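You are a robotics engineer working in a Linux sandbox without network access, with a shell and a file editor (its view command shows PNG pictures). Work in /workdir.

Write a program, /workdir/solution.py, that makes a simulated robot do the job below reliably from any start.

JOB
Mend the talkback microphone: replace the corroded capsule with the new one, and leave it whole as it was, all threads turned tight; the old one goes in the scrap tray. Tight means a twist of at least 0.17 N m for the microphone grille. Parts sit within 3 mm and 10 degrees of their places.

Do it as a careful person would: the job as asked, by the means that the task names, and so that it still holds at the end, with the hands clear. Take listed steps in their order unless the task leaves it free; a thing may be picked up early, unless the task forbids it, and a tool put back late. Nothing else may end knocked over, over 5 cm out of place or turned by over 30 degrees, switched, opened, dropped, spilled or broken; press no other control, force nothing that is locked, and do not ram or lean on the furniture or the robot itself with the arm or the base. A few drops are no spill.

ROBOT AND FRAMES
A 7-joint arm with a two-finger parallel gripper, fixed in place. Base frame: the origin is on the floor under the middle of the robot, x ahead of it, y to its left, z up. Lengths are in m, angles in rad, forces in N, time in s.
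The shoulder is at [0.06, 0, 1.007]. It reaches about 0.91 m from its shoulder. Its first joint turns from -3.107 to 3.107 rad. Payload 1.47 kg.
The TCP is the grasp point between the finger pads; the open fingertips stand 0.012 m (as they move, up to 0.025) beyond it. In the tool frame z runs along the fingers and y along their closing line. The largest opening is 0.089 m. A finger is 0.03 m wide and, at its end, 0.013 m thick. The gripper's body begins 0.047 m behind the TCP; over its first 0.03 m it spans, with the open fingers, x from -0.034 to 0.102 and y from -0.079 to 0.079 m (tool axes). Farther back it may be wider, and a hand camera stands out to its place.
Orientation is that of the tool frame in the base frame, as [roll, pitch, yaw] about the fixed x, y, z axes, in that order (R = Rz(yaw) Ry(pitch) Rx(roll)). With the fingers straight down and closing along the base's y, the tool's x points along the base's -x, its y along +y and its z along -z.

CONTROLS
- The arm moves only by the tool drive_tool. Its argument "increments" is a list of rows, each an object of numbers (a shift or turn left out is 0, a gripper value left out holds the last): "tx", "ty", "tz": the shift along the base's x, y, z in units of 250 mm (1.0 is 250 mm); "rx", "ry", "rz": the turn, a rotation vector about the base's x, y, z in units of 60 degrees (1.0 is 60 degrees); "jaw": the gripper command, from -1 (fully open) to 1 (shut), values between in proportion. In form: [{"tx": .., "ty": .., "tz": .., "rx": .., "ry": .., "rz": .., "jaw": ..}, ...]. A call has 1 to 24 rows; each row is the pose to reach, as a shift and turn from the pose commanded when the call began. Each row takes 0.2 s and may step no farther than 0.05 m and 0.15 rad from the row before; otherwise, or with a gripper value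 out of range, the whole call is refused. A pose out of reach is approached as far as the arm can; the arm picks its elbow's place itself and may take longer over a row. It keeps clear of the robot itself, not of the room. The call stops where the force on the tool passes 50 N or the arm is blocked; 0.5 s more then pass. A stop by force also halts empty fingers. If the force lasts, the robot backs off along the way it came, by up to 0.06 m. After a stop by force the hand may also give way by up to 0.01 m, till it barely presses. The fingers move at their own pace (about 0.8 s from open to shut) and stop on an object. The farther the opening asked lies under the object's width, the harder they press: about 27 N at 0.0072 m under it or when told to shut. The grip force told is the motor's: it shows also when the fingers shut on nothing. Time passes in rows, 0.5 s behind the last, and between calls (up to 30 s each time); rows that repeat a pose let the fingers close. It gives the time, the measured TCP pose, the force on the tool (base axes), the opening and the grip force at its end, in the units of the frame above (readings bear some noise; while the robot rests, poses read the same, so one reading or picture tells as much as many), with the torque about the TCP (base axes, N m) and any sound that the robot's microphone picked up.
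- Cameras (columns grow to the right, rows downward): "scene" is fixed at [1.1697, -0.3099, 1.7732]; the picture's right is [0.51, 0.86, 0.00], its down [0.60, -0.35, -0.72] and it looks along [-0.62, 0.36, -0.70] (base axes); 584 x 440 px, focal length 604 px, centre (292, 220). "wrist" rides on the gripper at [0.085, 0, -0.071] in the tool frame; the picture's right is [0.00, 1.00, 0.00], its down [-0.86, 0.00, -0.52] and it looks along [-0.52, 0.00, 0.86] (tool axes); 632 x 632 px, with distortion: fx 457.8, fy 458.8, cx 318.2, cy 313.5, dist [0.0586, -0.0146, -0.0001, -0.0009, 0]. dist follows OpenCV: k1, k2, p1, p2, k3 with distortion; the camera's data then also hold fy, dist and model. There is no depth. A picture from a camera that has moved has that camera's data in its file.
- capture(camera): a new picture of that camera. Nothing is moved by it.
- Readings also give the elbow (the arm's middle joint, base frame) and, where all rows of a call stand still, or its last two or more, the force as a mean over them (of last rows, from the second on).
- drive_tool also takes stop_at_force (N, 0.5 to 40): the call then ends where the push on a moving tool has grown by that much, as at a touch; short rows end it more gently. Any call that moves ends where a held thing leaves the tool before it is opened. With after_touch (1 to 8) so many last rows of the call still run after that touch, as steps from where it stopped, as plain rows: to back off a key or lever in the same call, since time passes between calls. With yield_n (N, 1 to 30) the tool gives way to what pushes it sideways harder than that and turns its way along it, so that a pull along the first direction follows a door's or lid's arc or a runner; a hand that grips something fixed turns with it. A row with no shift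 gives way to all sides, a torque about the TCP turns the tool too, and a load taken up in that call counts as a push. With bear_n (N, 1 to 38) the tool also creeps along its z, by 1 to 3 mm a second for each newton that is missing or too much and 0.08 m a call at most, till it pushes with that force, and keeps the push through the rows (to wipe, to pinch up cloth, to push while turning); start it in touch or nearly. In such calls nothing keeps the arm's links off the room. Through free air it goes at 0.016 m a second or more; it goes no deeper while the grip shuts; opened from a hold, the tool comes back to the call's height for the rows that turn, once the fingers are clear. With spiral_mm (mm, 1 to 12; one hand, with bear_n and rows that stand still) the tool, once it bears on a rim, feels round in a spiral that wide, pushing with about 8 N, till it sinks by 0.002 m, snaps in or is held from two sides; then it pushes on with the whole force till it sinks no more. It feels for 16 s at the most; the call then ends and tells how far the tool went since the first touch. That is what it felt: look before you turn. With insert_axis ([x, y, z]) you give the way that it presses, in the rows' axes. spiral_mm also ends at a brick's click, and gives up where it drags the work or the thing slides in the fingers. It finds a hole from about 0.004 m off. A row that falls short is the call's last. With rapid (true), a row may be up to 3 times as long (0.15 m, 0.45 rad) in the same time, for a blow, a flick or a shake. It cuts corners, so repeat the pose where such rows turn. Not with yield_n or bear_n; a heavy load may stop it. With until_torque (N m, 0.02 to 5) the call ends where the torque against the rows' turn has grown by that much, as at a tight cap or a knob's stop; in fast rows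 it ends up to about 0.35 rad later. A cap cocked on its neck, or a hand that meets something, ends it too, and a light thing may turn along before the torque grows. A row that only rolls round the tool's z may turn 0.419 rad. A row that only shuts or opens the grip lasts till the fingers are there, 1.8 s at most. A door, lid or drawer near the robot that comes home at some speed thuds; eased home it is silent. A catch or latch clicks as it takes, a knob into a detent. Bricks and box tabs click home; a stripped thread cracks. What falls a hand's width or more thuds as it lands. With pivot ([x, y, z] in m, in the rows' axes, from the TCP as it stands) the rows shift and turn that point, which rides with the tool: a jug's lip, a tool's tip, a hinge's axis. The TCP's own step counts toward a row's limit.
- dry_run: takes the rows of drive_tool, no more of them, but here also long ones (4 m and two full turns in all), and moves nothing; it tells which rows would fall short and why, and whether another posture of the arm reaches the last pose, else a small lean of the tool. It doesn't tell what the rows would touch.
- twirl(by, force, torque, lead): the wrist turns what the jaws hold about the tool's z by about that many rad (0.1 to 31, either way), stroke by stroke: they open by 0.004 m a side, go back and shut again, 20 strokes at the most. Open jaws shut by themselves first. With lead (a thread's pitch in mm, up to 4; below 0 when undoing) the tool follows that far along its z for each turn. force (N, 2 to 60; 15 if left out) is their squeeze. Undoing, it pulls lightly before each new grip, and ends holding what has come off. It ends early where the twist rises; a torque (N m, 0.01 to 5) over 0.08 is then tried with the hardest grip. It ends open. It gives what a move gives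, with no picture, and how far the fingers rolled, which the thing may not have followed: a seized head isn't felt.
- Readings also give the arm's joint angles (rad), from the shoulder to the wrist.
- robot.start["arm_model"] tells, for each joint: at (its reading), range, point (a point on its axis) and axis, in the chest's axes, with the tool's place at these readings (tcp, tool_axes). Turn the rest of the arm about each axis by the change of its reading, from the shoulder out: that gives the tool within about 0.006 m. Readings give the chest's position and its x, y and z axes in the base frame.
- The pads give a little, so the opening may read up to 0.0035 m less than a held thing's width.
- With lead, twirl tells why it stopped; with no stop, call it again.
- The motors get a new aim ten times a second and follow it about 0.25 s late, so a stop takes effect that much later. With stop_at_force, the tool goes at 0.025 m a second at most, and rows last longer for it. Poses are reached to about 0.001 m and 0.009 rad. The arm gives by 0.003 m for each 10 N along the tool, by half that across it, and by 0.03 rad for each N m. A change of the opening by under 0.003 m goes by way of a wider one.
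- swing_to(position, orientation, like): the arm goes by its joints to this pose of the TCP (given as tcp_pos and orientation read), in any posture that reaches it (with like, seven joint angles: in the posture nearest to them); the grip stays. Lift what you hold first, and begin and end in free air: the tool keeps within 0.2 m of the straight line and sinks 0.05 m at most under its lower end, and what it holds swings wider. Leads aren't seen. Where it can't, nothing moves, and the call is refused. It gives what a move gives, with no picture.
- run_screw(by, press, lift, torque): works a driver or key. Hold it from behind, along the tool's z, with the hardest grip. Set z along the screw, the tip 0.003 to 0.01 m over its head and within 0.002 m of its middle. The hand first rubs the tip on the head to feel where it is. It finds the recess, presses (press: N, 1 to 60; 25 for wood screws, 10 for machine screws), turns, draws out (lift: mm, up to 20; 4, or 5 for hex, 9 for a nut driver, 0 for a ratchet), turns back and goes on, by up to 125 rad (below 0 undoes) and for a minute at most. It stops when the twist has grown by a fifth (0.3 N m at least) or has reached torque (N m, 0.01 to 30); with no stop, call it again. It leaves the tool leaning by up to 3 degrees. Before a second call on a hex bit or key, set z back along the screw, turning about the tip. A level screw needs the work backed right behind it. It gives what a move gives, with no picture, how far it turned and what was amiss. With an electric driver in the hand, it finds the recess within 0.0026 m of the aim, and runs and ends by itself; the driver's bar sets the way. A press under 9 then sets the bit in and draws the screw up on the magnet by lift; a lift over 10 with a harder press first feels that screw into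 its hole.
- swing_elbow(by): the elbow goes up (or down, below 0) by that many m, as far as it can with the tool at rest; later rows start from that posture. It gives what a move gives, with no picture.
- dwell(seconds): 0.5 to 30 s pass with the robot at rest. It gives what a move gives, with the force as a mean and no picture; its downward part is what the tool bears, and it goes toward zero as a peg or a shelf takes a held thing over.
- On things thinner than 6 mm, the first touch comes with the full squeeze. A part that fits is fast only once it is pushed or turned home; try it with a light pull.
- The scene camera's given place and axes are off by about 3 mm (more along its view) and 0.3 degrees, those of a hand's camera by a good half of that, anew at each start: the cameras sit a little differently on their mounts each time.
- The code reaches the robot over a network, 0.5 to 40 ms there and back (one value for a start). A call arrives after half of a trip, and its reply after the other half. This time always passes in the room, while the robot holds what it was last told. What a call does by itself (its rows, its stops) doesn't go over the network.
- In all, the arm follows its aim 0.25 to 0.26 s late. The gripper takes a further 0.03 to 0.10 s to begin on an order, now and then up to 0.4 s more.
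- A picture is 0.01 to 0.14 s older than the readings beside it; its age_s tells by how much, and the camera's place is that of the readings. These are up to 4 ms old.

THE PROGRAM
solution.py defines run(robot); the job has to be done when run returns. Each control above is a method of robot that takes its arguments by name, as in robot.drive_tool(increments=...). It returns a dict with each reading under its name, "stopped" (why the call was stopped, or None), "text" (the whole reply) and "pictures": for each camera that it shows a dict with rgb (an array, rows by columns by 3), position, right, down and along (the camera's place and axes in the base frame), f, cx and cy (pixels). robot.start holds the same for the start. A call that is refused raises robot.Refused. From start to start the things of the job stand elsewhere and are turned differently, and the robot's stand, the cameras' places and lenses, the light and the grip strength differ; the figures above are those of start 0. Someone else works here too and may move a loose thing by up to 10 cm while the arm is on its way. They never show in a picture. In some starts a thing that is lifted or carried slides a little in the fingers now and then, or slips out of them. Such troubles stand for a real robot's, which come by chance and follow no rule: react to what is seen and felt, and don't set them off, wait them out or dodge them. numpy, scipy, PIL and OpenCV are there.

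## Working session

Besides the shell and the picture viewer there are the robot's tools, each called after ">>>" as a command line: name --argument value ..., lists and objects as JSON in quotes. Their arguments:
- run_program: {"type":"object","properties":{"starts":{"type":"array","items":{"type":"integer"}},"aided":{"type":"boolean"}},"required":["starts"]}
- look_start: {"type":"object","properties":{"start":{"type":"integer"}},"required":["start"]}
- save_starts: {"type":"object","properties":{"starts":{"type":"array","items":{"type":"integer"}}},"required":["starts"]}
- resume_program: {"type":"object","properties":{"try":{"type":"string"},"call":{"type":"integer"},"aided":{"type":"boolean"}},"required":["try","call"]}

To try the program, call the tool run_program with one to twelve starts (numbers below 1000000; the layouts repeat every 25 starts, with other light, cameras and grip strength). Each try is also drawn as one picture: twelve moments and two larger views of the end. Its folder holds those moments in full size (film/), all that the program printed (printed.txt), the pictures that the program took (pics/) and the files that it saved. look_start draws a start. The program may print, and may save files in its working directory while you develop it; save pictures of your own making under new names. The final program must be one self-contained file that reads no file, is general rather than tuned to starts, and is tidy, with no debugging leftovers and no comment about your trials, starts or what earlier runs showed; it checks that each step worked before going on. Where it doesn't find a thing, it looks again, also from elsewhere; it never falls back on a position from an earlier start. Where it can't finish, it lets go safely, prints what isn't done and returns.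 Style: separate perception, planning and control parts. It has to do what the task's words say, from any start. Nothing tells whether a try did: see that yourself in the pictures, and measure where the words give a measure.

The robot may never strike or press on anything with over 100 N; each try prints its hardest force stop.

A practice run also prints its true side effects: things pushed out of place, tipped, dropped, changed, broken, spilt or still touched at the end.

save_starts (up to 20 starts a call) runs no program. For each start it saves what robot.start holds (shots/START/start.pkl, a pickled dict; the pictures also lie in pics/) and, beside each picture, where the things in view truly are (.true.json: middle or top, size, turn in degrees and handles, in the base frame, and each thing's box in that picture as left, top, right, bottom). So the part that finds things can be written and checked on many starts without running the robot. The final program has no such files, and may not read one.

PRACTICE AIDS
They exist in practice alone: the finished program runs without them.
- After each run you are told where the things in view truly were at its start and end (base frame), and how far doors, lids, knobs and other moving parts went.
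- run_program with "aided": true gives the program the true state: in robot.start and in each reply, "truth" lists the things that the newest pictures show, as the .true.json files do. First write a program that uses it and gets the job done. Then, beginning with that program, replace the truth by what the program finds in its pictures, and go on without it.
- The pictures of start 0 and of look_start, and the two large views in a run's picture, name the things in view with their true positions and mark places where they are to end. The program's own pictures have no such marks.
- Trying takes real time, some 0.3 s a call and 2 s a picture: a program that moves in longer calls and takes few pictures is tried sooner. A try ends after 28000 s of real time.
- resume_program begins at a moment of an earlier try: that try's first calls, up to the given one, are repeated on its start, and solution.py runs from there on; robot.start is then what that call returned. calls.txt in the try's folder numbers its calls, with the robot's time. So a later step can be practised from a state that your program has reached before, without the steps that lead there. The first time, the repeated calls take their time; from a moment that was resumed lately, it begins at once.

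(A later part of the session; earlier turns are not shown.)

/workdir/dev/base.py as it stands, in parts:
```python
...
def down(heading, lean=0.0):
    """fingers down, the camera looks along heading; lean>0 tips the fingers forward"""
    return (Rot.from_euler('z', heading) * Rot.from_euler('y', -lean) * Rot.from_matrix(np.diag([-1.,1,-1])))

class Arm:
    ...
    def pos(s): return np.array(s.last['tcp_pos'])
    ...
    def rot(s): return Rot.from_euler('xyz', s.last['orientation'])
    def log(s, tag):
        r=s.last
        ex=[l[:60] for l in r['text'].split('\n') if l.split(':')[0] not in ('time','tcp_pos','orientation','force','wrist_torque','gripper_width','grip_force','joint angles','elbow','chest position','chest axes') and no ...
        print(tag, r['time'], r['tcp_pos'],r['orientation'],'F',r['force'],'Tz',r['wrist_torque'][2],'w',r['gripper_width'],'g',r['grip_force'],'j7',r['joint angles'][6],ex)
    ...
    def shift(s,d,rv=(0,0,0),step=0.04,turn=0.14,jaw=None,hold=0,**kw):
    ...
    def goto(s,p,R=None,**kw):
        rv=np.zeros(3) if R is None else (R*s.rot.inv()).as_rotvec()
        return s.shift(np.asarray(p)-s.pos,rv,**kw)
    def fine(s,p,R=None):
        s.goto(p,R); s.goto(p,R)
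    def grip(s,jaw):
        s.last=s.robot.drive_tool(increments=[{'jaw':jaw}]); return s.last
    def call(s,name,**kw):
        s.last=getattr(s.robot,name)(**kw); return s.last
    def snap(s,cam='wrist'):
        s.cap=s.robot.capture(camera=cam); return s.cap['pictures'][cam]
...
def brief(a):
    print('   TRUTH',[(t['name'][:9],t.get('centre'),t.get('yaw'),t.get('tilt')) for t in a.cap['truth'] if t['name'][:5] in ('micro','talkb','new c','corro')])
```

View /workdir/dev/s.png

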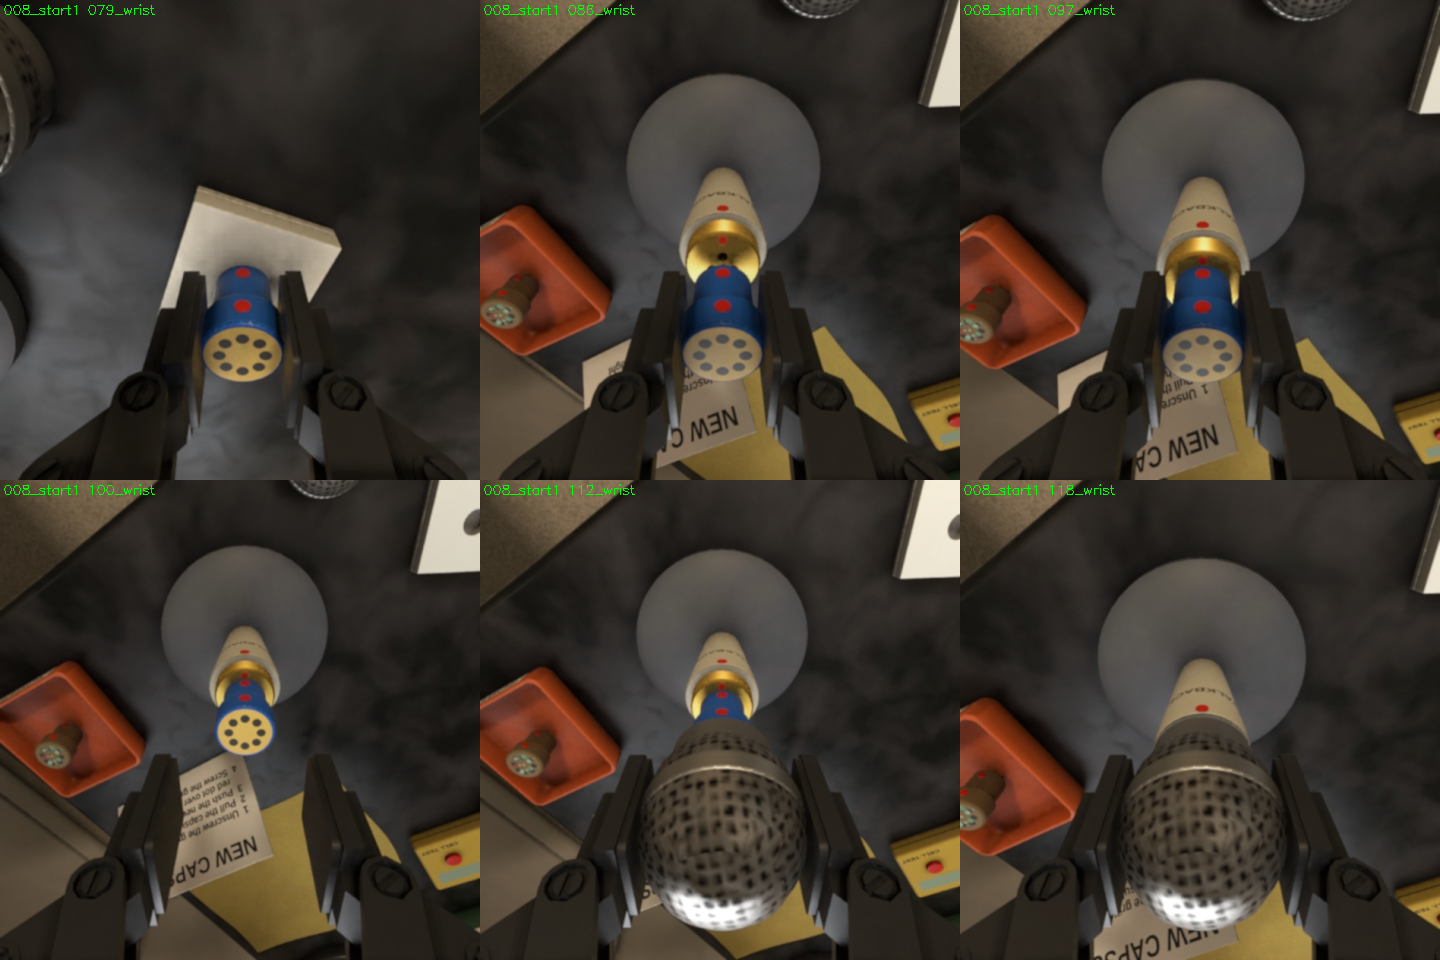

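```bash
cd /workdir; cat dev/base.py > solution.py; cat >> solution.py <<'E'
def run(robot):
    a=Arm(robot)
    for i in range(3):
        a.call('twirl',by=12.0,force=15,lead=1.0,torque=0.22); a.log('twirl'); print(a.last['stopped']); a.snap(); brief(a)
        if a.last['stopped']: break
    a.shift([0,0,0.07],step=0.02); a.log('up'); a.snap(); brief(a)
E
```

```text
(no output)
```

>>> resume_program --try "008_start1" --call 100 --aided true

```text
start 1: the program ran to its end; ended at 221 s after 4 calls; force stops 0; side effects: talk grille on the floor; picture: runs/009_start1/film.png
truly, at the start (base frame, m): talkback microphone middle [0.622, 0.204, 0.812], turned -122.0 degrees; new capsule middle [0.636, 0.364, 0.786], turned -101.0 degrees; microphone grille middle [0.622, 0.204, 0.884], turned -122.0 degrees; talk scrap top [0.613, 0.032, 0.764], turned -93.0 degrees
truly, at the end (base frame, m): talkback microphone middle [0.622, 0.204, 0.812], turned -122.0 degrees; new capsule middle [0.622, 0.204, 0.878], turned -122.0 degrees; corroded capsule middle [0.613, 0.032, 0.784], turned -128.0 degrees; talk scrap top [0.613, 0.032, 0.764], turned -93.0 degrees; white capsule block middle [0.639, 0.364, 0.767], turned -120.0 degrees; scrap tray middle [0.613, 0.032, 0.773], turned -93.0 degrees; tester key middle [0.938, 0.265, 0.782], slid to -0.0 (shut 0.0, open 0.002); duster middle [0.912, 0.092, 0.76]; battery tester middle [0.95, 0.29, 0.775], turned 0.0 degrees
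truly, parts that move: tester key slides from 0 (shut) to 2 (open) mm: -0 at the start, -0 to -0 on the way, -0 at the end
twirl 219.3 [0.6227, 0.2047, 0.9225] [-3.14, -0.003, 2.585] F [0.3, -0.1, 0.0] Tz -0.01 w 0.0001 g 22.4 j7 -2.091 ['mean force: [-0.06, 0.17, 0.15]', 'fingers rolled: 0.0', 'strokes: 0', 'stopped: the jaws are shut, and hold nothing']
the jaws are shut, and hold nothing
   TRUTH [('talkback ', [0.622, 0.204, 0.812], -122.0, 0), ('new capsu', [0.622, 0.204, 0.878], -122.0, 0), ('microphon', [0.382, 0.404, 0.029], 176.0, 150), ('corroded ', [0.613, 0.032, 0.784], -128.0, 0)]
up 220.6 [0.6222, 0.2041, 0.9923] [3.141, -0.003, 2.586] F [0.2, 0.2, 0.1] Tz 0.02 w 0.0001 g 22.8 j7 -2.112 []
   TRUTH [('talkback ', [0.622, 0.204, 0.812], -122.0, 0), ('new capsu', [0.622, 0.204, 0.878], -122.0, 0), ('microphon', [0.382, 0.404, 0.029], 176.0, 150), ('corroded ', [0.613, 0.032, 0.784], -128.0, 0)]
```

View /workdir/runs/009_start1/film.png

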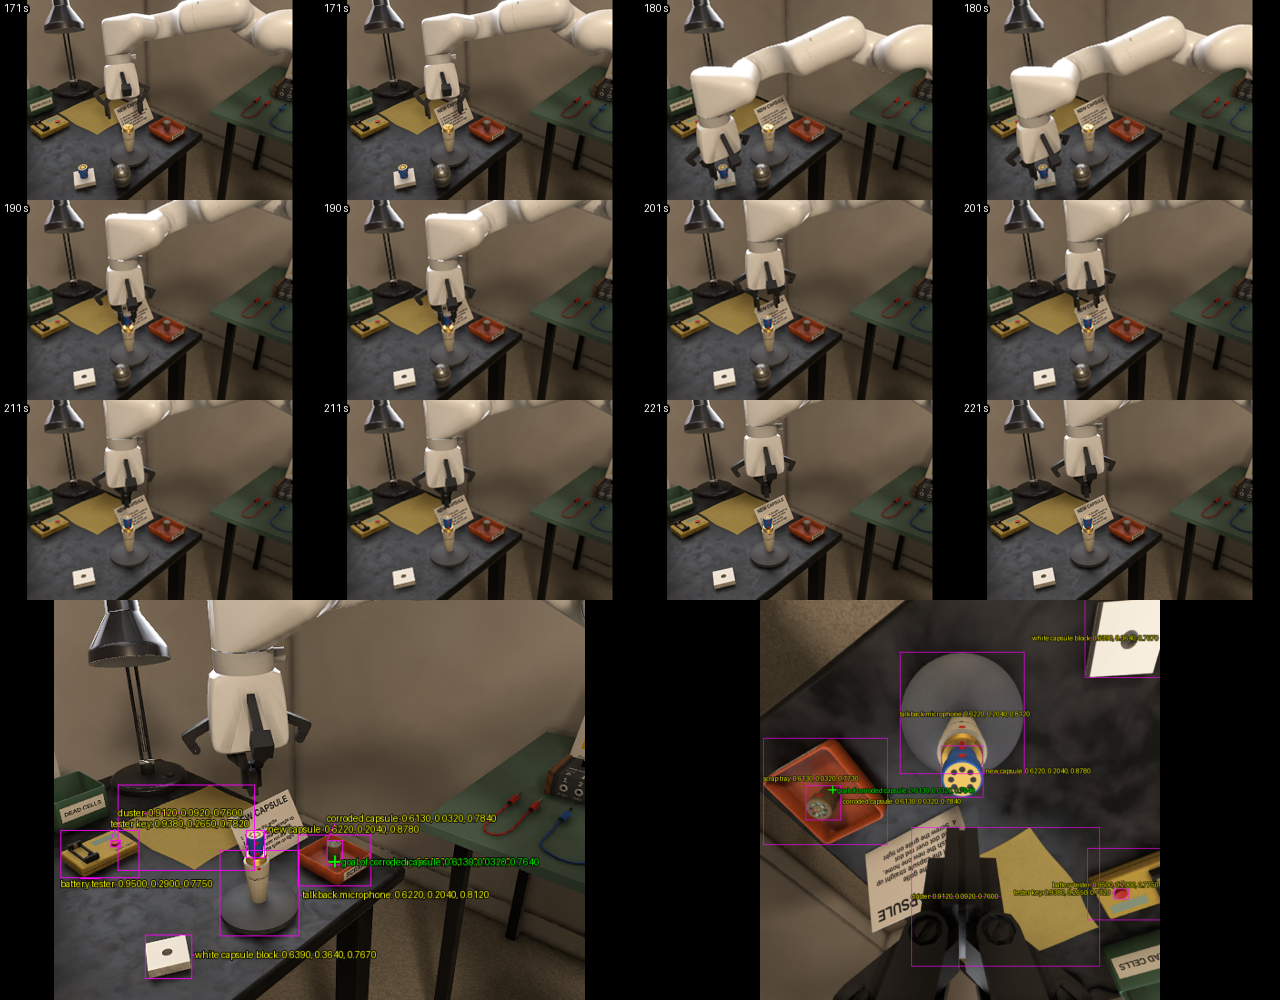

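```bash
cd /workdir; ls runs/009_start1/* | head -80 | tr '\n' ' '; tail -24 runs/009_start1/calls.txt | tr '\n' ';'; echo; tail -20 runs/008_start1/calls.txt | tr '\n' ';'
```

```text
runs/009_start1/calls.txt runs/009_start1/film.png runs/009_start1/printed.txt runs/009_start1/solution.py  runs/009_start1/film: 00_171s.png 01_171s.png 02_180s.png 03_180s.png 04_190s.png 05_190s.png 06_201s.png 07_201s.png 08_211s.png 09_211s.png 10_221s.png 11_221s.png  runs/009_start1/pics: 119_wrist.json 119_wrist.png 121_wrist.json 121_wrist.png 123_wrist.json 123_wrist.png 81 197.8 s capture;82 199.6 s drive_tool;83 200.6 s drive_tool;84 200.6 s capture;85 201.8 s drive_tool;86 203.1 s drive_tool;87 204.6 s drive_tool;88 205.4 s drive_tool;89 206.1 s drive_tool;90 207.7 s drive_tool;91 209.9 s drive_tool;92 211.2 s drive_tool;93 211.9 s drive_tool;94 212.7 s drive_tool;95 212.7 s capture;96 214.7 s drive_tool;97 215.4 s drive_tool;98 216.1 s drive_tool;99 217.2 s drive_tool;100 217.2 s capture;101 219.3 s twirl;102 219.3 s capture;103 220.6 s drive_tool;104 220.6 s capture;
81 197.8 s capture;82 199.6 s drive_tool;83 200.6 s drive_tool;84 200.6 s capture;85 201.8 s drive_tool;86 203.1 s drive_tool;87 204.6 s drive_tool;88 205.4 s drive_tool;89 206.1 s drive_tool;90 207.7 s drive_tool;91 209.4 s drive_tool;92 210.7 s drive_tool;93 211.4 s drive_tool;94 212.2 s drive_tool;95 212.2 s capture;96 214.3 s drive_tool;97 215.0 s drive_tool;98 215.7 s drive_tool;99 218.1 s drive_tool;100 218.1 s capture;
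```

```bash
cd /workdir; cat dev/base.py > solution.py; cat >> solution.py <<'E'
def run(robot):
    a=Arm(robot)
    m=np.array([0.622,0.2045,0.0]); Z=np.array([0,0,1.]); h=np.radians(-32); g=np.array([0.551,0.301,0])
    a.goto(g+0.96*Z); a.log('lift'); print(a.last['stopped']); a.snap(); brief(a)
    if a.last['gripper_width']<0.04:
        a.snap('scene'); a.call('dwell',seconds=2); a.snap(); brief(a); return
    a.goto(m+0.96*Z); a.fine(m+0.945*Z,down(h))
    a.shift(-0.035*Z,step=0.005,stop_at_force=4); a.log('down'); a.fine(m+0.909*Z,down(h)); a.log('x')
    a.shift(-0.02*Z,step=0.002,stop_at_force=4); a.log('touch'); a.snap(); brief(a)
    for i in range(3):
        a.call('twirl',by=12.0,force=15,lead=1.0,torque=0.22); a.log('twirl'); print(a.last['stopped']); a.snap(); brief(a)
        if a.last['stopped']: break
    a.shift([0,0,0.07],step=0.02); a.log('up'); a.snap(); brief(a)
E
```

```text
(no output)
```

>>> resume_program --try "008_start1" --call 90 --aided true

```text
start 1: the program ran to its end; ended at 297 s after 16 calls; force stops 0; side effects: none; picture: runs/010_start1/film.png
truly, at the start (base frame, m): talkback microphone middle [0.622, 0.204, 0.812], turned -122.0 degrees; new capsule middle [0.636, 0.364, 0.786], turned -101.0 degrees; microphone grille middle [0.622, 0.204, 0.884], turned -122.0 degrees; talk scrap top [0.613, 0.032, 0.764], turned -93.0 degrees
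truly, at the end (base frame, m): talkback microphone middle [0.622, 0.204, 0.812], turned -125.0 degrees; microphone grille middle [0.622, 0.204, 0.884], turned -104.0 degrees; corroded capsule middle [0.613, 0.032, 0.784], turned -128.0 degrees; talk scrap top [0.613, 0.032, 0.764], turned -93.0 degrees; white capsule block middle [0.636, 0.364, 0.767], turned -121.0 degrees; scrap tray middle [0.613, 0.032, 0.773], turned -93.0 degrees; tester key middle [0.938, 0.265, 0.782], slid to -0.0 (shut 0.0, open 0.002); duster middle [0.912, 0.092, 0.76]; battery tester middle [0.95, 0.29, 0.775], turned 0.0 degrees
truly, parts that move: tester key slides from 0 (shut) to 2 (open) mm: -0 at the start, -0 to -0 on the way, -0 at the end
lift 209.4 [0.5514, 0.3018, 0.9605] [3.14, -0.003, 2.585] F [0.3, -0.2, -0.6] Tz -0.01 w 0.0487 g 27.8 j7 -1.897 []
None
   TRUTH [('talkback ', [0.622, 0.204, 0.812], -122.0, 0), ('new capsu', [0.622, 0.204, 0.878], -122.0, 0), ('microphon', [0.55, 0.302, 0.954], -111.0, 0), ('corroded ', [0.613, 0.032, 0.784], -128.0, 0)]
down 214.3 [0.6225, 0.2041, 0.9099] [-3.141, 0.002, 2.578] F [-0.1, 0.8, 0.2] Tz -0.01 w 0.0482 g 26.7 j7 -2.079 []
x 215.7 [0.6216, 0.2046, 0.9083] [3.141, 0.002, 2.578] F [-0.6, 0.2, -0.9] Tz -0.03 w 0.0482 g 27.5 j7 -2.077 []
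touch 217.8 [0.6234, 0.2037, 0.8962] [3.141, 0.002, 2.578] F [0.0, -0.3, -0.2] Tz 0.0 w 0.048 g 26.9 j7 -2.075 ['stopped in row 8: the force on the tool changed by as much a']
   TRUTH [('talkback ', [0.622, 0.204, 0.812], -122.0, 0), ('new capsu', [0.622, 0.204, 0.878], -122.0, 0), ('microphon', [0.622, 0.204, 0.887], -108.0, 0), ('corroded ', [0.613, 0.032, 0.784], -128.0, 0)]
twirl 258.7 [0.6226, 0.2041, 0.8949] [-3.14, 0.01, 0.003] F [0.9, 0.2, 0.3] Tz 0.01 w 0.0715 g 0.1 j7 0.361 ['mean force: [0.2, -0.08, 0.01]', 'fingers rolled: 12.008', 'strokes: 5']
None
   TRUTH [('talkback ', [0.622, 0.204, 0.812], -122.0, 0), ('new capsu', [0.622, 0.204, 0.878], -122.0, 0), ('microphon', [0.622, 0.204, 0.886], -75.0, 0), ('corroded ', [0.613, 0.032, 0.784], -128.0, 0)]
twirl 295.1 [0.6221, 0.2039, 0.8947] [-3.124, 0.016, 0.533] F [0.5, -0.7, 0.4] Tz -0.01 w 0.0715 g 0.1 j7 -0.141 ['mean force: [-0.11, 0.07, 0.21]', 'fingers rolled: 6.423', 'strokes: 5', 'stopped: the twist at the wrist rose to the torque asked for']
the twist at the wrist rose to the torque asked for
   TRUTH [('talkback ', [0.622, 0.204, 0.812], -125.0, 0), ('new capsu', [0.622, 0.204, 0.878], -125.0, 0), ('microphon', [0.622, 0.204, 0.884], -104.0, 0), ('corroded ', [0.613, 0.032, 0.784], -128.0, 0)]
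up 296.6 [0.6218, 0.2041, 0.9652] [-3.124, 0.016, 0.533] F [-0.1, 1.1, -0.2] Tz 0.01 w 0.0715 g 0.0 j7 -0.148 []
   TRUTH [('talkback ', [0.622, 0.204, 0.812], -125.0, 0), ('new capsu', [0.622, 0.204, 0.878], -125.0, 0), ('microphon', [0.622, 0.204, 0.884], -104.0, 0), ('corroded ', [0.613, 0.032, 0.784], -128.0, 0)]
```

```bash
cd /workdir; d=$(ls -d runs/* | tail -1); head -3 $d/printed.txt | cut -c1-250
```

```text
lift 209.4 [0.5514, 0.3018, 0.9605] [3.14, -0.003, 2.585] F [0.3, -0.2, -0.6] Tz -0.01 w 0.0487 g 27.8 j7 -1.897 []
None
   TRUTH [('talkback ', [0.622, 0.204, 0.812], -122.0, 0), ('new capsu', [0.622, 0.204, 0.878], -122.0, 0), ('microphon', [0.55, 0.302, 0.954], -111.0, 0), ('corroded ', [0.613, 0.032, 0.784], -128.0, 0)]
```

```bash
cd /workdir; tail -17 runs/010_start1/calls.txt | tr '\n' ';'; cat >> dev/base.py <<'E'
def tq(a,n=6):
    T=[];F=[]
    for i in range(n):
        r=a.call('dwell',seconds=0.5); T.append(r['wrist_torque']); F.append(r['force'])
    return np.round(np.mean(T,0),3), np.round(np.mean(F,0),1)
def yaws(a):
    a.snap(); return [(t['name'][:5],t['centre'][2],t.get('yaw')) for t in a.cap['truth'] if t['name'][:5] in ('micro','talkb')]
E
cat dev/base.py > solution.py; cat >> solution.py <<'E'
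def run(robot):
    a=Arm(robot); Z=np.array([0,0,1.])
    print(tq(a))
    for k in range(4):
        a.shift(-0.0007*Z,-4.4*Z,turn=0.41); a.log('turn'); 
        if k==3: break
        a.grip(-0.35); a.shift(0*Z,4.4*Z,turn=0.41); a.log('back'); a.grip(1)
    print(yaws(a),tq(a))
    a.grip(-0.35); a.shift(0*Z,3*Z,turn=0.41); a.grip(1)
    a.shift(-0.004*Z); a.log('press')
    a.shift(0*Z,-0.7*Z); 
    for i in range(14):
        a.shift(0*Z,-0.06*Z); T,F=tq(a); print(a.last['orientation'][2],T,F,yaws(a))
        if abs(T[2])>0.3: break
    a.grip(-0.35); a.grip(1); print(tq(a))
    for i in range(8):
        a.shift(0*Z,0.02*Z); T,F=tq(a); print(a.last['orientation'][2],T,F,yaws(a))
E
```

```text
90 207.7 s drive_tool;91 209.4 s drive_tool;92 209.4 s capture;93 210.8 s drive_tool;94 211.5 s drive_tool;95 212.2 s drive_tool;96 214.3 s drive_tool;97 215.0 s drive_tool;98 215.7 s drive_tool;99 217.8 s drive_tool;100 217.9 s capture;101 258.7 s twirl;102 258.7 s capture;103 295.1 s twirl;104 295.1 s capture;105 296.6 s drive_tool;106 296.6 s capture;
```

>>> resume_program --try "010_start1" --call 100 --aided true

```text
start 1: the program ran to its end; ended at 401 s after 191 calls; force stops 0; side effects: talk grille is still touched; picture: runs/011_start1/film.png
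truly, at the start (base frame, m): talkback microphone middle [0.622, 0.204, 0.812], turned -122.0 degrees; new capsule middle [0.636, 0.364, 0.786], turned -101.0 degrees; microphone grille middle [0.622, 0.204, 0.884], turned -122.0 degrees; talk scrap top [0.613, 0.032, 0.764], turned -93.0 degrees
truly, at the end (base frame, m): talkback microphone middle [0.622, 0.204, 0.812], turned -122.0 degrees; microphone grille middle [0.622, 0.204, 0.884], turned -106.0 degrees; corroded capsule middle [0.613, 0.032, 0.784], turned -128.0 degrees; talk scrap top [0.613, 0.032, 0.764], turned -93.0 degrees; white capsule block middle [0.636, 0.364, 0.767], turned -121.0 degrees; scrap tray middle [0.613, 0.032, 0.773], turned -93.0 degrees; duster middle [0.912, 0.092, 0.76]; tester key middle [0.938, 0.265, 0.782], slid to -0.0 (shut 0.0, open 0.002); battery tester middle [0.95, 0.29, 0.775], turned 0.0 degrees
truly, parts that move: tester key slides from 0 (shut) to 2 (open) mm: -0 at the start, -0 to -0 on the way, -0 at the end
n 242.8 [0.6226, 0.2047, 0.8924] [3.14, -0.003, -1.824] F [0.0, 0.2, 2.4] Tz -0.03 w 0.0489 g 27.5 j7 2.089 []
back 246.5 [0.6223, 0.2042, 0.8925] [3.14, -0.002, 2.581] F [1.3, 0.7, -0.1] Tz -0.01 w 0.0606 g 0.0 j7 -2.075 []
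turn 250.6 [0.6223, 0.2046, 0.892] [-3.141, -0.002, -1.82] F [1.1, 0.1, 1.0] Tz 0.06 w 0.0495 g 27.9 j7 2.079 []
[('talkb', 0.812, -122.0), ('micro', 0.885, -39.0)] (array([ 0.002,  0.003, -0.02 ]), array([ 0.2, -0.1, -0.1]))
press 262.0 [0.6224, 0.2048, 0.8917] [-3.141, -0.002, 1.183] F [-2.9, -1.8, 6.5] Tz -0.02 w 0.0486 g 27.4 j7 -0.754 []
0.422 [-0.005  0.097  0.038] [-2.2 -0.6  6.2] [('talkb', 0.812, -122.0), ('micro', 0.885, -82.0)]
0.365 [-0.023  0.105  0.058] [-3.  -1.2  7.5] [('talkb', 0.812, -122.0), ('micro', 0.885, -86.0)]
0.305 [-0.003  0.075  0.09 ] [-1.  -0.5  6.8] [('talkb', 0.812, -122.0), ('micro', 0.884, -89.0)]
0.243 [ 0.048 -0.023  0.115] [-1.2 -0.2  6.3] [('talkb', 0.812, -122.0), ('micro', 0.884, -92.0)]
0.185 [ 0.045 -0.015  0.155] [-0.7 -0.3  7.1] [('talkb', 0.812, -122.0), ('micro', 0.884, -96.0)]
0.127 [-0.002  0.053  0.175] [-1.  -0.3  6. ] [('talkb', 0.812, -122.0), ('micro', 0.884, -99.0)]
0.07 [ 0.082 -0.015  0.198] [-1.1 -0.1  6.5] [('talkb', 0.812, -122.0), ('micro', 0.884, -102.0)]
0.011 [0.048 0.018 0.255] [-1.9 -1.3  5.8] [('talkb', 0.812, -122.0), ('micro', 0.884, -105.0)]
-0.052 [-0.048  0.06   0.267] [0.4 0.  5.2] [('talkb', 0.812, -122.0), ('micro', 0.884, -109.0)]
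-0.115 [ 0.075 -0.03   0.282] [-0.7 -0.   5. ] [('talkb', 0.812, -122.0), ('micro', 0.884, -112.0)]
-0.162 [-0.053  0.055  0.692] [-1.3 -1.2  5.3] [('talkb', 0.812, -123.0), ('micro', 0.884, -113.0)]
(array([ 0.005, -0.012,  0.047]), array([ 0.3,  0.2, -0.1]))
-0.161 [-0.103  0.118  0.043] [ 0.4 -0.3  4.9] [('talkb', 0.812, -123.0), ('micro', 0.884, -112.0)]
-0.15 [-0.03   0.008 -0.245] [-0.1  0.2  5. ] [('talkb', 0.812, -123.0), ('micro', 0.884, -112.0)]
-0.131 [-0.097  0.063 -0.248] [0.7 0.1 4.5] [('talkb', 0.812, -122.0), ('micro', 0.884, -111.0)]
-0.112 [-0.202  0.047 -0.253] [0.1 0.  5.2] [('talkb', 0.812, -122.0), ('micro', 0.884, -110.0)]
-0.091 [-0.077  0.085 -0.265] [0.5 0.1 4.7] [('talkb', 0.812, -122.0), ('micro', 0.884, -109.0)]
-0.073 [-0.028 -0.042 -0.268] [ 0.1 -0.4  5.2] [('talkb', 0.812, -122.0), ('micro', 0.884, -108.0)]
-0.049 [ 0.108 -0.023 -0.267] [-0.1 -1.   4.6] [('talkb', 0.812, -122.0), ('micro', 0.884, -107.0)]
-0.031 [-0.087  0.07  -0.282] [ 0.3 -0.4  5.1] [('talkb', 0.812, -122.0), ('micro', 0.884, -106.0)]
```

```bash
cd /workdir; d=$(ls -d runs/* | tail -1); head -12 $d/printed.txt | cut -c1-250
```

```text
(array([-0.03 , -0.013, -0.022]), array([ 2.2, -1.5, -0.1]))
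turn 226.9 [0.6227, 0.2052, 0.8935] [3.141, -0.003, -1.82] F [-0.7, -1.4, 0.1] Tz 0.01 w 0.0485 g 26.6 j7 2.079 []
back 230.6 [0.6223, 0.2048, 0.8938] [3.14, 0.0, 2.581] F [0.5, -0.5, 0.2] Tz -0.02 w 0.0605 g 0.1 j7 -2.07 []
turn 234.9 [0.6224, 0.204, 0.893] [3.14, 0.0, -1.821] F [0.1, -0.7, 0.2] Tz 0.05 w 0.0494 g 28.0 j7 2.079 []
back 238.5 [0.6229, 0.2044, 0.8925] [3.141, -0.005, 2.583] F [-0.5, 0.0, 0.5] Tz 0.02 w 0.0597 g 0.1 j7 -2.068 []
turn 242.8 [0.6226, 0.2047, 0.8924] [3.14, -0.003, -1.824] F [0.0, 0.2, 2.4] Tz -0.03 w 0.0489 g 27.5 j7 2.089 []
back 246.5 [0.6223, 0.2042, 0.8925] [3.14, -0.002, 2.581] F [1.3, 0.7, -0.1] Tz -0.01 w 0.0606 g 0.0 j7 -2.075 []
turn 250.6 [0.6223, 0.2046, 0.892] [-3.141, -0.002, -1.82] F [1.1, 0.1, 1.0] Tz 0.06 w 0.0495 g 27.9 j7 2.079 []
[('talkb', 0.812, -122.0), ('micro', 0.885, -39.0)] (array([ 0.002,  0.003, -0.02 ]), array([ 0.2, -0.1, -0.1]))
press 262.0 [0.6224, 0.2048, 0.8917] [-3.141, -0.002, 1.183] F [-2.9, -1.8, 6.5] Tz -0.02 w 0.0486 g 27.4 j7 -0.754 []
0.422 [-0.005  0.097  0.038] [-2.2 -0.6  6.2] [('talkb', 0.812, -122.0), ('micro', 0.885, -82.0)]
0.365 [-0.023  0.105  0.058] [-3.  -1.2  7.5] [('talkb', 0.812, -122.0), ('micro', 0.885, -86.0)]
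```

```bash
cd /workdir; cat dev/base.py > solution.py; cat >> solution.py <<'E'
def run(robot):
    a=Arm(robot); Z=np.array([0,0,1.])
    p=np.array([0.6,-0.2,0.95])
    a.goto(p,down(np.radians(100))); p0=a.pos
    out=open('fine.txt','w')
    for ax in range(3):
        for sg in (1,-1):
            L=[]
            for i in range(8):
                d=np.zeros(3); d[ax]=sg*0.0004; a.shift(d); L.append(np.round((a.pos-p0)*1000,1).tolist())
                print(a.last['joint angles'],a.last['orientation'],file=out)
            print(ax,sg,L,file=out)
    L=[]
    for i in range(5):
        a.call('dwell',seconds=0.5); L.append(np.round((a.pos-p0)*1000,1).tolist())
    print(L,file=out)
    L=[]
    for i in range(5):
        a.shift([0,0,0]); L.append(np.round((a.pos-p0)*1000,1).tolist())
    print(L,file=out)
    c=np.array([0.822,-0.289,0.81]); rad=np.arctan2(c[1],c[0]-0.06)
    for lean in (0,0.4,0.6):
        R=down(rad+np.pi,-lean)
        d=(c-a.pos)/0.25; rv=(R*a.rot.inv()).as_rotvec()/(np.pi/3)
        r=robot.dry_run(increments=[dict(zip(('tx','ty','tz','rx','ry','rz'),map(float,[*d,*rv])))]); print(r)
E
```

```text
(no output)
```

>>> run_program --starts '[18]' --aided true

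```text
start 18: the program ran to its end; ended at 48 s after 62 calls; force stops 0; side effects: none; picture: runs/012_start18/film.png
truly, at the start (base frame, m): talkback microphone middle [0.641, -0.324, 0.812], turned -132.0 degrees; new capsule middle [0.822, -0.289, 0.786], turned -80.0 degrees; microphone grille middle [0.641, -0.324, 0.884], turned -132.0 degrees; talk scrap top [0.522, -0.437, 0.764], turned -130.0 degrees; scrap tray middle [0.522, -0.437, 0.773], turned -130.0 degrees
truly, at the end (base frame, m): talkback microphone middle [0.641, -0.324, 0.812], turned -132.0 degrees; new capsule middle [0.822, -0.289, 0.786], turned -80.0 degrees; microphone grille middle [0.641, -0.324, 0.884], turned -132.0 degrees; talk scrap top [0.522, -0.437, 0.764], turned -130.0 degrees; white capsule block middle [0.822, -0.289, 0.767], turned -100.0 degrees; scrap tray middle [0.522, -0.437, 0.773], turned -130.0 degrees
041], 'yaw': -80.0, 'tilt': 0, 'foot_top_z': [0.766, 0.807]}, {'name': 'microphone grille', 'centre': [0.641, -0.324, 0.884], 'size': [0.05, 0.05, 0.06], 'yaw': -132.0, 'tilt': 0, 'foot_top_z': [0.854, 0.915]}, {'name': 'talk scrap', 'top': [0.522, -0.437, 0.764], 'size': [0.084, 0.094], 'yaw': -130.0}, {'name': 'white capsule block', 'centre': [0.822, -0.289, 0.767], 'size': [0.056, 0.056, 0.014], 'yaw': -100.0, 'tilt': 0, 'foot_top_z': [0.76, 0.774]}, {'name': 'scrap tray', 'centre': [0.522, -0.437, 0.773], 'size': [0.09, 0.1, 0.026], 'yaw': -130.0, 'tilt': 0, 'foot_top_z': [0.76, 0.786]}], 'pictures': {}}
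{'stopped': None, 'text': 'every row is in reach', 'every row is in reach': '', 'truth': [{'name': 'talkback microphone', 'centre': [0.641, -0.324, 0.812], 'size': [0.124, 0.124, 0.105], 'yaw': -132.0, 'tilt': 0, 'foot_top_z': [0.76, 0.865]}, {'name': 'new capsule', 'centre': [0.822, -0.289, 0.786], 'size': [0.027, 0.027, 0.041], 'yaw': -80.0, 'tilt': 0, 'foot_top_z': [0.766, 0.807]}, {'name': 'microphone grille', 'centre': [0.641, -0.324, 0.884], 'size': [0.05, 0.05, 0.06], 'yaw': -132.0, 'tilt': 0, 'foot_top_z': [0.854, 0.915]}, {'name': 'talk scrap', 'top': [0.522, -0.437, 0.764], 'size': [0.084, 0.094], 'yaw': -130.0}, {'name': 'white capsule block', 'centre': [0.822, -0.289, 0.767], 'size': [0.056, 0.056, 0.014], 'yaw': -100.0, 'tilt': 0, 'foot_top_z': [0.76, 0.774]}, {'name': 'scrap tray', 'centre': [0.522, -0.437, 0.773], 'size': [0.09, 0.1, 0.026], 'yaw': -130.0, 'tilt': 0, 'foot_top_z': [0.76, 0.786]}], 'pictures': {}}
{'stopped': None, 'text': 'every row is in reach', 'every row is in reach': '', 'truth': [{'name': 'talkback microphone', 'centre': [0.641, -0.324, 0.812], 'size': [0.124, 0.124, 0.105], 'yaw': -132.0, 'tilt': 0, 'foot_top_z': [0.76, 0.865]}, {'name': 'new capsule', 'centre': [0.822, -0.289, 0.786], 'size': [0.027, 0.027, 0.041], 'yaw': -80.0, 'tilt': 0, 'foot_top_z': [0.766, 0.807]}, {'name': 'microphone grille', 'centre': [0.641, -0.324, 0.884], 'size': [0.05, 0.05, 0.06], 'yaw': -132.0, 'tilt': 0, 'foot_top_z': [0.854, 0.915]}, {'name': 'talk scrap', 'top': [0.522, -0.437, 0.764], 'size': [0.084, 0.094], 'yaw': -130.0}, {'name': 'white capsule block', 'centre': [0.822, -0.289, 0.767], 'size': [0.056, 0.056, 0.014], 'yaw': -100.0, 'tilt': 0, 'foot_top_z': [0.76, 0.774]}, {'name': 'scrap tray', 'centre': [0.522, -0.437, 0.773], 'size': [0.09, 0.1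, 0.026], 'yaw': -130.0, 'tilt': 0, 'foot_top_z': [0.76, 0.786]}], 'pictures': {}}
```

```bash
cd /workdir; d=$(ls -d runs/* | tail -1); ls $d; head -9 $d/fine.txt; grep -v '^\[-\?[0-9]' $d/fine.txt | tail -7
```

```text
calls.txt
film
film.png
fine.txt
pics
printed.txt
solution.py
[-0.452, 0.37, 0.12, 1.606, -0.049, 1.166, 1.079] [-3.14, -0.004, -1.4]
[-0.452, 0.37, 0.12, 1.606, -0.049, 1.166, 1.079] [-3.14, -0.004, -1.4]
[-0.454, 0.374, 0.12, 1.606, -0.049, 1.164, 1.077] [3.142, -0.002, -1.4]
[-0.454, 0.374, 0.12, 1.606, -0.049, 1.164, 1.077] [-3.14, -0.004, -1.4]
[-0.452, 0.375, 0.12, 1.602, -0.051, 1.166, 1.08] [3.142, -0.004, -1.4]
[-0.452, 0.375, 0.12, 1.602, -0.051, 1.164, 1.08] [-3.14, -0.004, -1.4]
[-0.452, 0.375, 0.12, 1.6, -0.051, 1.166, 1.079] [-3.14, -0.004, -1.4]
[-0.452, 0.379, 0.12, 1.595, -0.051, 1.168, 1.079] [3.142, -0.002, -1.4]
0 1 [[-0.1, 0.8, 0.1], [-0.1, 0.8, 0.1], [-0.1, -0.1, -1.1], [-0.1, 0.0, -0.9], [1.0, 1.1, -0.8], [1.0, 1.0, -0.8], [0.8, -0.2, -1.0], [1.8, 0.1, -1.1]]
0 -1 [[1.0, -0.1, -0.9], [0.9, 0.0, -1.0], [0.9, 0.0, -1.0], [0.9, 0.0, -1.0], [0.9, 0.0, -1.0], [0.0, -0.2, -0.8], [-1.2, -0.3, -0.9], [-1.2, -0.2, -1.0]]
1 1 [[-1.1, 0.9, -1.3], [-1.1, 0.9, -1.2], [-1.1, 0.9, -1.2], [-1.0, 1.8, -1.1], [-1.0, 1.7, -1.1], [-1.2, 3.0, -1.1], [-1.3, 3.0, -1.0], [-1.3, 3.0, -1.0]]
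1 -1 [[-1.3, 3.0, -1.0], [-1.3, 3.0, -1.0], [-1.1, 1.6, -1.0], [-1.1, 1.8, -1.0], [-1.0, 0.9, -1.0], [-1.0, 1.0, -1.1], [-1.0, 1.0, -1.0], [-2.5, -0.1, -0.8]]
2 1 [[-1.0, -0.3, -1.0], [-1.1, -0.3, -0.9], [-1.0, -0.1, 0.1], [-1.0, -0.1, 0.0], [-1.0, -0.1, 0.0], [-2.2, -0.3, 0.2], [-1.1, -0.1, 1.1], [-1.2, 0.1, 2.2]]
2 -1 [[-1.1, -0.4, 1.3], [-1.2, -0.3, 1.2], [-1.1, -0.1, 0.1], [-1.1, -0.1, 0.1], [-1.0, -0.2, -0.9], [-1.3, 0.8, -0.9], [-1.0, -0.2, -1.0], [-1.0, -0.1, -1.1]]
[[-1.0, -0.1, -1.0], [-1.0, -0.1, -1.0], [-1.0, -0.1, -1.0], [-1.0, -0.1, -1.1], [-1.0, -0.1, -1.0]]
[[-1.0, -0.1, -1.0], [-1.0, -0.1, -1.0], [-1.0, -0.1, -1.0], [-1.0, -0.1, -1.0], [-1.0, -0.1, -1.0]]
```

```bash
cd /workdir; cat > dev/cam.py <<'E'
import numpy as np, cv2, json
def load(f):
    d=json.load(open(f.replace('.png','.json'))); d['rgb']=cv2.imread(f)[...,::-1].copy(); return d
def proj(d,P):
    R=np.array([d['right'],d['down'],d['along']]); q=(np.asarray(P)-d['position'])@R.T
    x=q[...,0]/q[...,2]; y=q[...,1]/q[...,2]; k=d.get('dist',[0]*5); r=x*x+y*y; s=1+k[0]*r+k[1]*r*r
    xd=x*s+2*k[2]*x*y+k[3]*(r+2*x*x); yd=y*s+k[2]*(r+2*y*y)+2*k[3]*x*y
    return np.stack([d['f']*xd+d['cx'],d.get('fy',d['f'])*yd+d['cy']],-1)
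E
python3 - <<'E'
import sys; sys.path.insert(0,'dev')
from cam import *
def slab(f,c,z0,z1,w=0.032,s=9000):
    d=load(f); v=np.array(c)-np.array(d['position'])[:2]; v/=np.linalg.norm(v); t=np.array([v[1],-v[0]])
    Y,Z=np.meshgrid(np.arange(-w,w,1/s),np.arange(z1,z0,-1/s))
    P=np.stack([c[0]+Y*t[0],c[1]+Y*t[1],Z],-1); uv=proj(d,P).astype(np.float32)
    im=cv2.remap(d['rgb'],uv[...,0],uv[...,1],cv2.INTER_CUBIC); im=(255*(im/255.)**0.6).astype(np.uint8)
    for z in np.arange(np.ceil(z0*100)/100,z1,0.01):
        y=int((z1-z)*s); cv2.line(im,(0,y),(15,y),(0,255,0),1); cv2.putText(im,'%.2f'%z,(17,y+4),0,0.4,(0,255,0),1)
    return im
a=slab('runs/005_start1/pics/009_wrist.png',[0.622,0.204],0.825,0.925)
b=cv2.resize(load('runs/005_start1/pics/017_wrist.png')['rgb'][340:550,240:400],None,fx=900/210,fy=900/210,interpolation=cv2.INTER_CUBIC)
c=cv2.resize(load('runs/007_start1/pics/032_wrist.png')['rgb'][290:590,200:440],None,fx=3,fy=3,interpolation=cv2.INTER_CUBIC); c=(255*(c/255.)**0.6).astype(np.uint8)
cv2.imwrite('dev/s.png',np.hstack([a[:900],b[:900],c])[...,::-1])
E
```

```text
(no output)
```

View /workdir/dev/s.png

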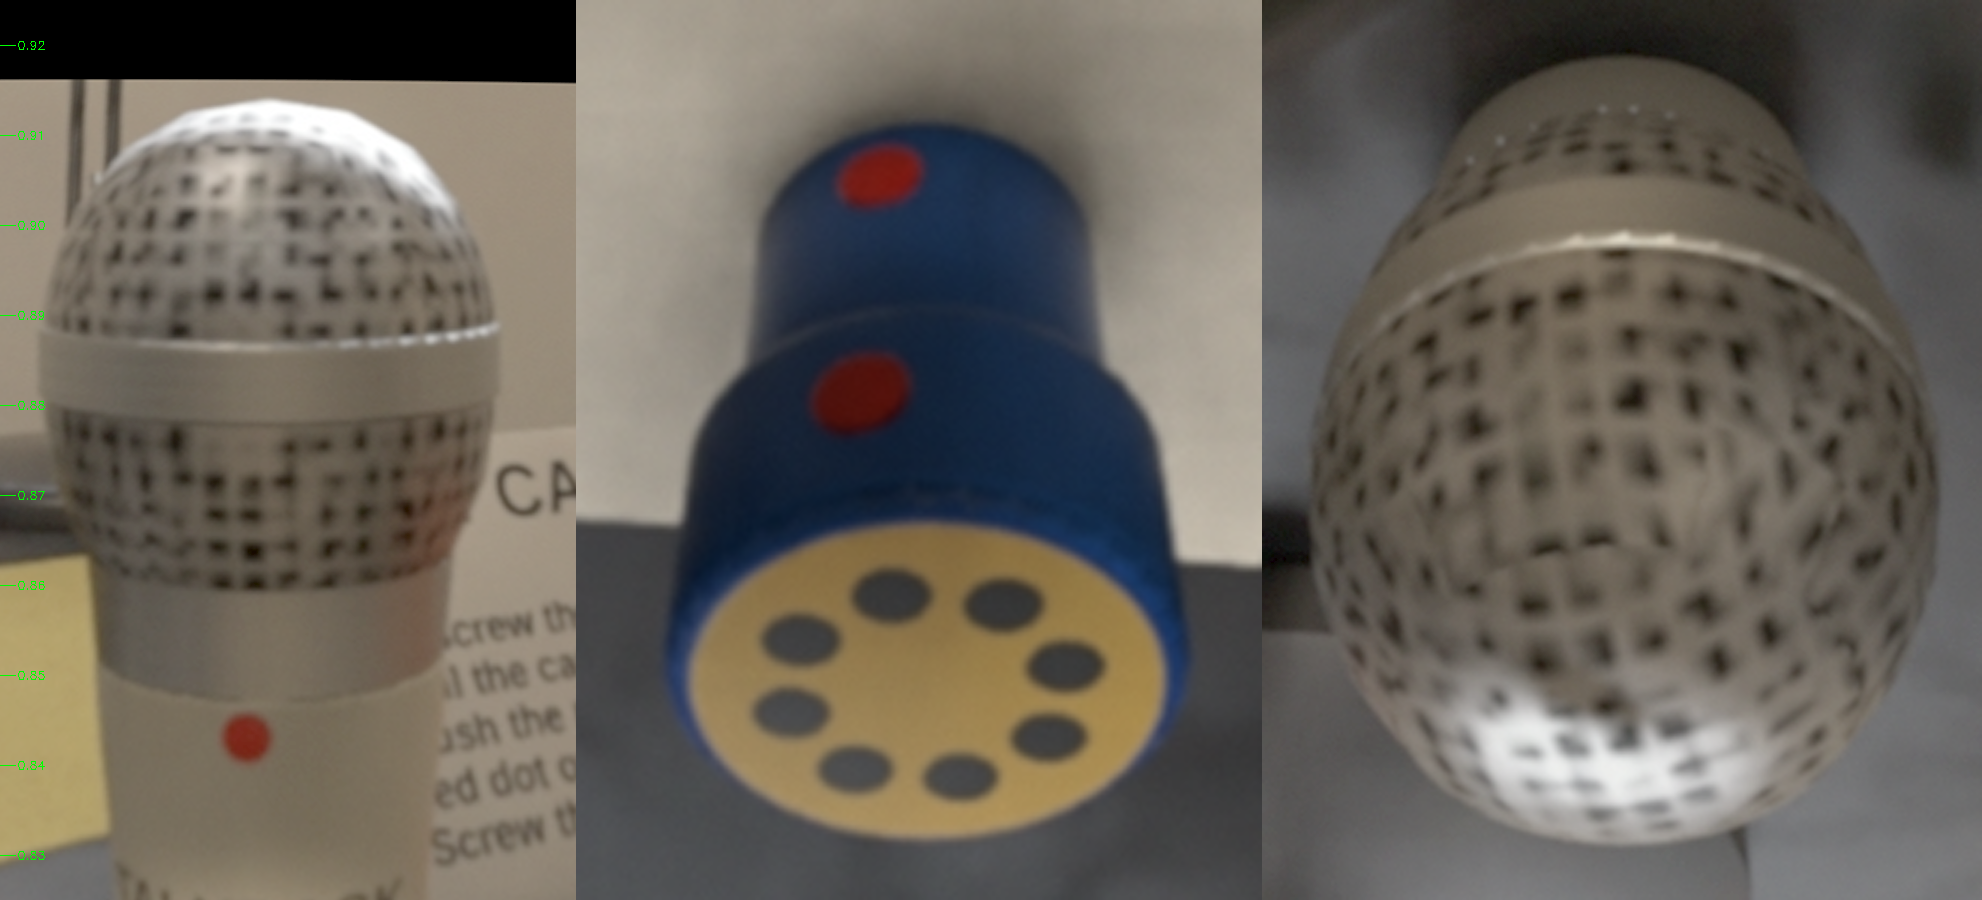

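```bash
cd /workdir; df -h . | tail -1; cat dev/base.py > solution.py; cat >> solution.py <<'E'
Z=np.array([0,0,1.])
def wrap(x): return (x+np.pi)%(2*np.pi)-np.pi
class Lost(Exception): pass
class A(Arm):
    rec=[]
    def look(s,label,cam='wrist'):
        p=s.snap(cam); s.rec.append(dict(label=label,cam=cam,pos=s.pos,ori=s.last['orientation'],width=s.last['gripper_width'],truth=s.cap['truth']))
        pickle.dump(s.rec,open('log.pkl','wb'))
        for t in s.cap['truth']:
            old=s.known.get(t['name'])
            s.known[t['name']]=t
    def xy(s,n):
        t=s.known[n]; return np.array(t.get('centre',t.get('top')))*[1,1,0]
    def go(s,p,h=None,**kw):
        rv=np.zeros(3)
        if h is not None:
            x=s.rot.apply([-1,0,0]); h0=np.arctan2(x[1],x[0]); r0=np.arctan2(s.pos[1],s.pos[0]-.06); r1=np.arctan2(p[1],p[0]-.06)
            rel0=-np.pi-s.last['joint angles'][6]; rel0+=wrap(h0-r0-rel0)
            rel1=(h-r1)%(2*np.pi)-2*np.pi
            turn=rel1+r1-rel0-r0
            if abs(turn)>1.2:
                s.shift([0,0,0],turn*Z*0.8,turn=0.41); s.check()
            s.goto(p,down(h),**kw)
        else: s.goto(p,**kw)
        s.check()
    def check(s):
        if s.last['stopped'] and 'as much as was asked' not in s.last['stopped']:
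            s.log('STOP'); print(s.last['stopped'])
        if s.held and s.last['gripper_width']<0.015: raise Lost()
def safe(h,p):
    r=np.arctan2(p[1],p[0]-.06); rel=wrap(h-r)
    return h if abs(rel)>0.3 else r+0.3*np.sign(rel)
def run(robot):
    a=A(robot); a.known={t['name']:t for t in robot.start['truth']}; a.held=None
    try: job(a)
    except Lost:
        a.log('LOST '+a.held); a.look('lost'); a.look('lost','scene'); brief(a); a.call('dwell',seconds=3); a.grip(-1); a.goto(a.pos*[1,1,0]+0.98*Z); a.look('lost'); a.look('lost','scene'); brief(a)
def job(a):
    m=a.xy('talkback microphone'); rad=np.arctan2(m[1],m[0]-.06); u=np.array([np.cos(rad),np.sin(rad),0])
    a.go(m-0.10*u+1.10*Z,rad-0.35); a.look('over')
    m=a.xy('talkback microphone'); rad=np.arctan2(m[1],m[0]-.06)
    a.go(m+0.95*Z,rad-0.4); a.look('mic')
    a.go(m+0.95*Z,rad-0.4-np.pi); a.look('mic')
    a.go(m+0.95*Z,rad-2*np.pi+0.5); a.look('mic')
    m=a.xy('talkback microphone')
    a.grip(-0.45); a.go(m+0.90*Z); a.go(m+0.895*Z)
    for k in range(4):
        a.grip(1); a.shift(0.0008*Z,5.2*Z,turn=0.41); a.check()
        if k<3: a.grip(-0.4); a.shift(0*Z,-5.2*Z,turn=0.41)
    a.log('undone'); a.look('grille_in_hand'); a.held='grille'
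    a.shift(0.012*Z,step=0.004,stop_at_force=5); a.log('pull'); a.check()
    a.go(m+0.955*Z); a.look('grille_in_hand')
    c=a.xy('new capsule'); t=a.xy('talk scrap')
    side=(m-t)/np.linalg.norm(m-t); back=np.array([side[1],-side[0],0])
    best=None
    for ang in np.arange(0,6.28,0.1):
      for d in (0.115,0.14):
        g=m+d*np.array([np.cos(ang),np.sin(ang),0])
        if np.linalg.norm(g-c)<0.095 or (g-m)@side<0.02 or np.hypot(g[0]-.06,g[1])>0.69: continue
        sc=(g-m)@back-d
        if best is None or sc>best[0]: best=(sc,g)
    g=best[1]; v=g-m; hg=np.arctan2(v[1],v[0])+np.pi; hg=safe(hg,g)
    a.go(g+0.955*Z,hg); a.go(g+0.815*Z); a.look('grille_in_hand')
    a.shift(-0.025*Z,step=0.003,stop_at_force=3); a.log('grille down'); a.check(); a.held=None
    a.grip(-0.6); a.go(g+0.86*Z); a.look('grille_on_desk'); a.go(g+0.95*Z)
    hm=safe(np.radians(a.known['talkback microphone']['yaw']+90),m)
    a.go(m+0.95*Z,hm); a.look('old'); m=a.xy('talkback microphone'); a.grip(-0.1); a.go(m+0.905*Z); a.go(m+0.90*Z); a.grip(1); a.look('old_in_hand'); a.held='old'
    a.shift(0.02*Z,step=0.004); a.log('pulled'); a.check(); a.go(m+0.93*Z); a.look('old_in_hand')
    t=a.xy('talk scrap'); ht=safe(hm,t)
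    a.go(t+0.93*Z,ht); a.look('tray'); t=a.xy('talk scrap'); a.go(t+0.82*Z); a.shift(-0.025*Z,step=0.003,stop_at_force=3); a.log('old down'); a.check(); a.held=None
    a.grip(0); a.go(t+0.92*Z); a.grip(-1); a.look('tray_after')
    a.go(m+0.92*Z,hm); a.look('socket'); a.go(m+0.92*Z,rad+np.pi); a.look('socket')
    c=a.xy('new capsule'); hc=np.radians(a.known['new capsule']['yaw']+90)
    a.go(c+0.92*Z,safe(hc,c)); a.look('new'); c=a.xy('new capsule'); hc=np.radians(a.known['new capsule']['yaw']+90)
    hm=np.radians(a.known['talkback microphone']['yaw']+90)
    for dl in (0,-0.15,0.15,-0.3,0.3,-0.45,0.45,-0.6,0.6):
        if safe(hc+dl,c)==hc+dl and safe(hm+dl,m)==hm+dl: break
    a.go(c+0.845*Z,hc+dl); a.look('new'); a.grip(0); a.go(c+0.809*Z); a.go(c+0.809*Z); a.grip(1); a.look('new_in_hand'); a.held='new'
    a.shift(0.012*Z,step=0.003); a.check(); a.go(c+0.92*Z); m=a.xy('talkback microphone'); a.go(m+0.92*Z,hm+dl); a.look('new_in_hand'); brief(a)
    for i in range(5):
        e=(a.xy('talkback microphone')-a.xy('new capsule')); 
        if i==0: tgt=a.pos+e; tgt[2]=0.910
        if np.linalg.norm((tgt-a.pos)[:2])<0.0006 and a.pos[2]<0.912: break
        a.go(tgt)
    a.log('aim'); a.shift(-0.02*Z,step=0.002,stop_at_force=14); a.log('push'); a.check(); a.held=None
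    if a.pos[2]>0.9025:
        a.last=a.robot.drive_tool(increments=[{}]*3,bear_n=10,spiral_mm=3); a.log('spiral'); print(a.last['text'][-300:])
    a.grip(0); a.go(m+0.95*Z); a.look('new_in_mic'); brief(a); a.grip(-0.7)
    a.go(g+0.95*Z,hg); a.look('grille_on_desk'); g=a.xy('microphone grille'); a.go(g+0.86*Z); a.look('grille_on_desk'); a.go(g+0.80*Z); a.go(g+0.80*Z); a.grip(1); a.look('grille_in_hand'); a.held='grille'
    a.go(g+0.96*Z); a.go(m+0.96*Z,rad-0.5); a.look('grille_in_hand'); brief(a)
    a.go(m+0.955*Z); a.shift(-0.065*Z,step=0.005,stop_at_force=4); a.log('seat'); a.check(); a.held=None; a.look('grille_in_hand'); brief(a)
    for k in range(5):
        a.shift(-0.0008*Z,-5.0*Z,turn=0.15 if k>2 else 0.41,**(dict(until_torque=0.1) if k>2 else {})); 
        if a.last['stopped']: a.log('stroke'); break
        a.grip(-0.4); a.shift(0*Z,5.0*Z,turn=0.41); a.grip(1)
    for i in range(10):
        T,F=tq(a,4); print('T',T[2],end=' ')
        if T[2]>0.22: break
        a.shift(0*Z,-np.clip((0.24-T[2])/0.5,0.03,0.15)*Z)
    a.grip(-0.7); a.go(m+0.96*Z); a.look('end'); brief(a)
E
```

```text
/dev/vda        252G  1.6G   80G   2% /
```

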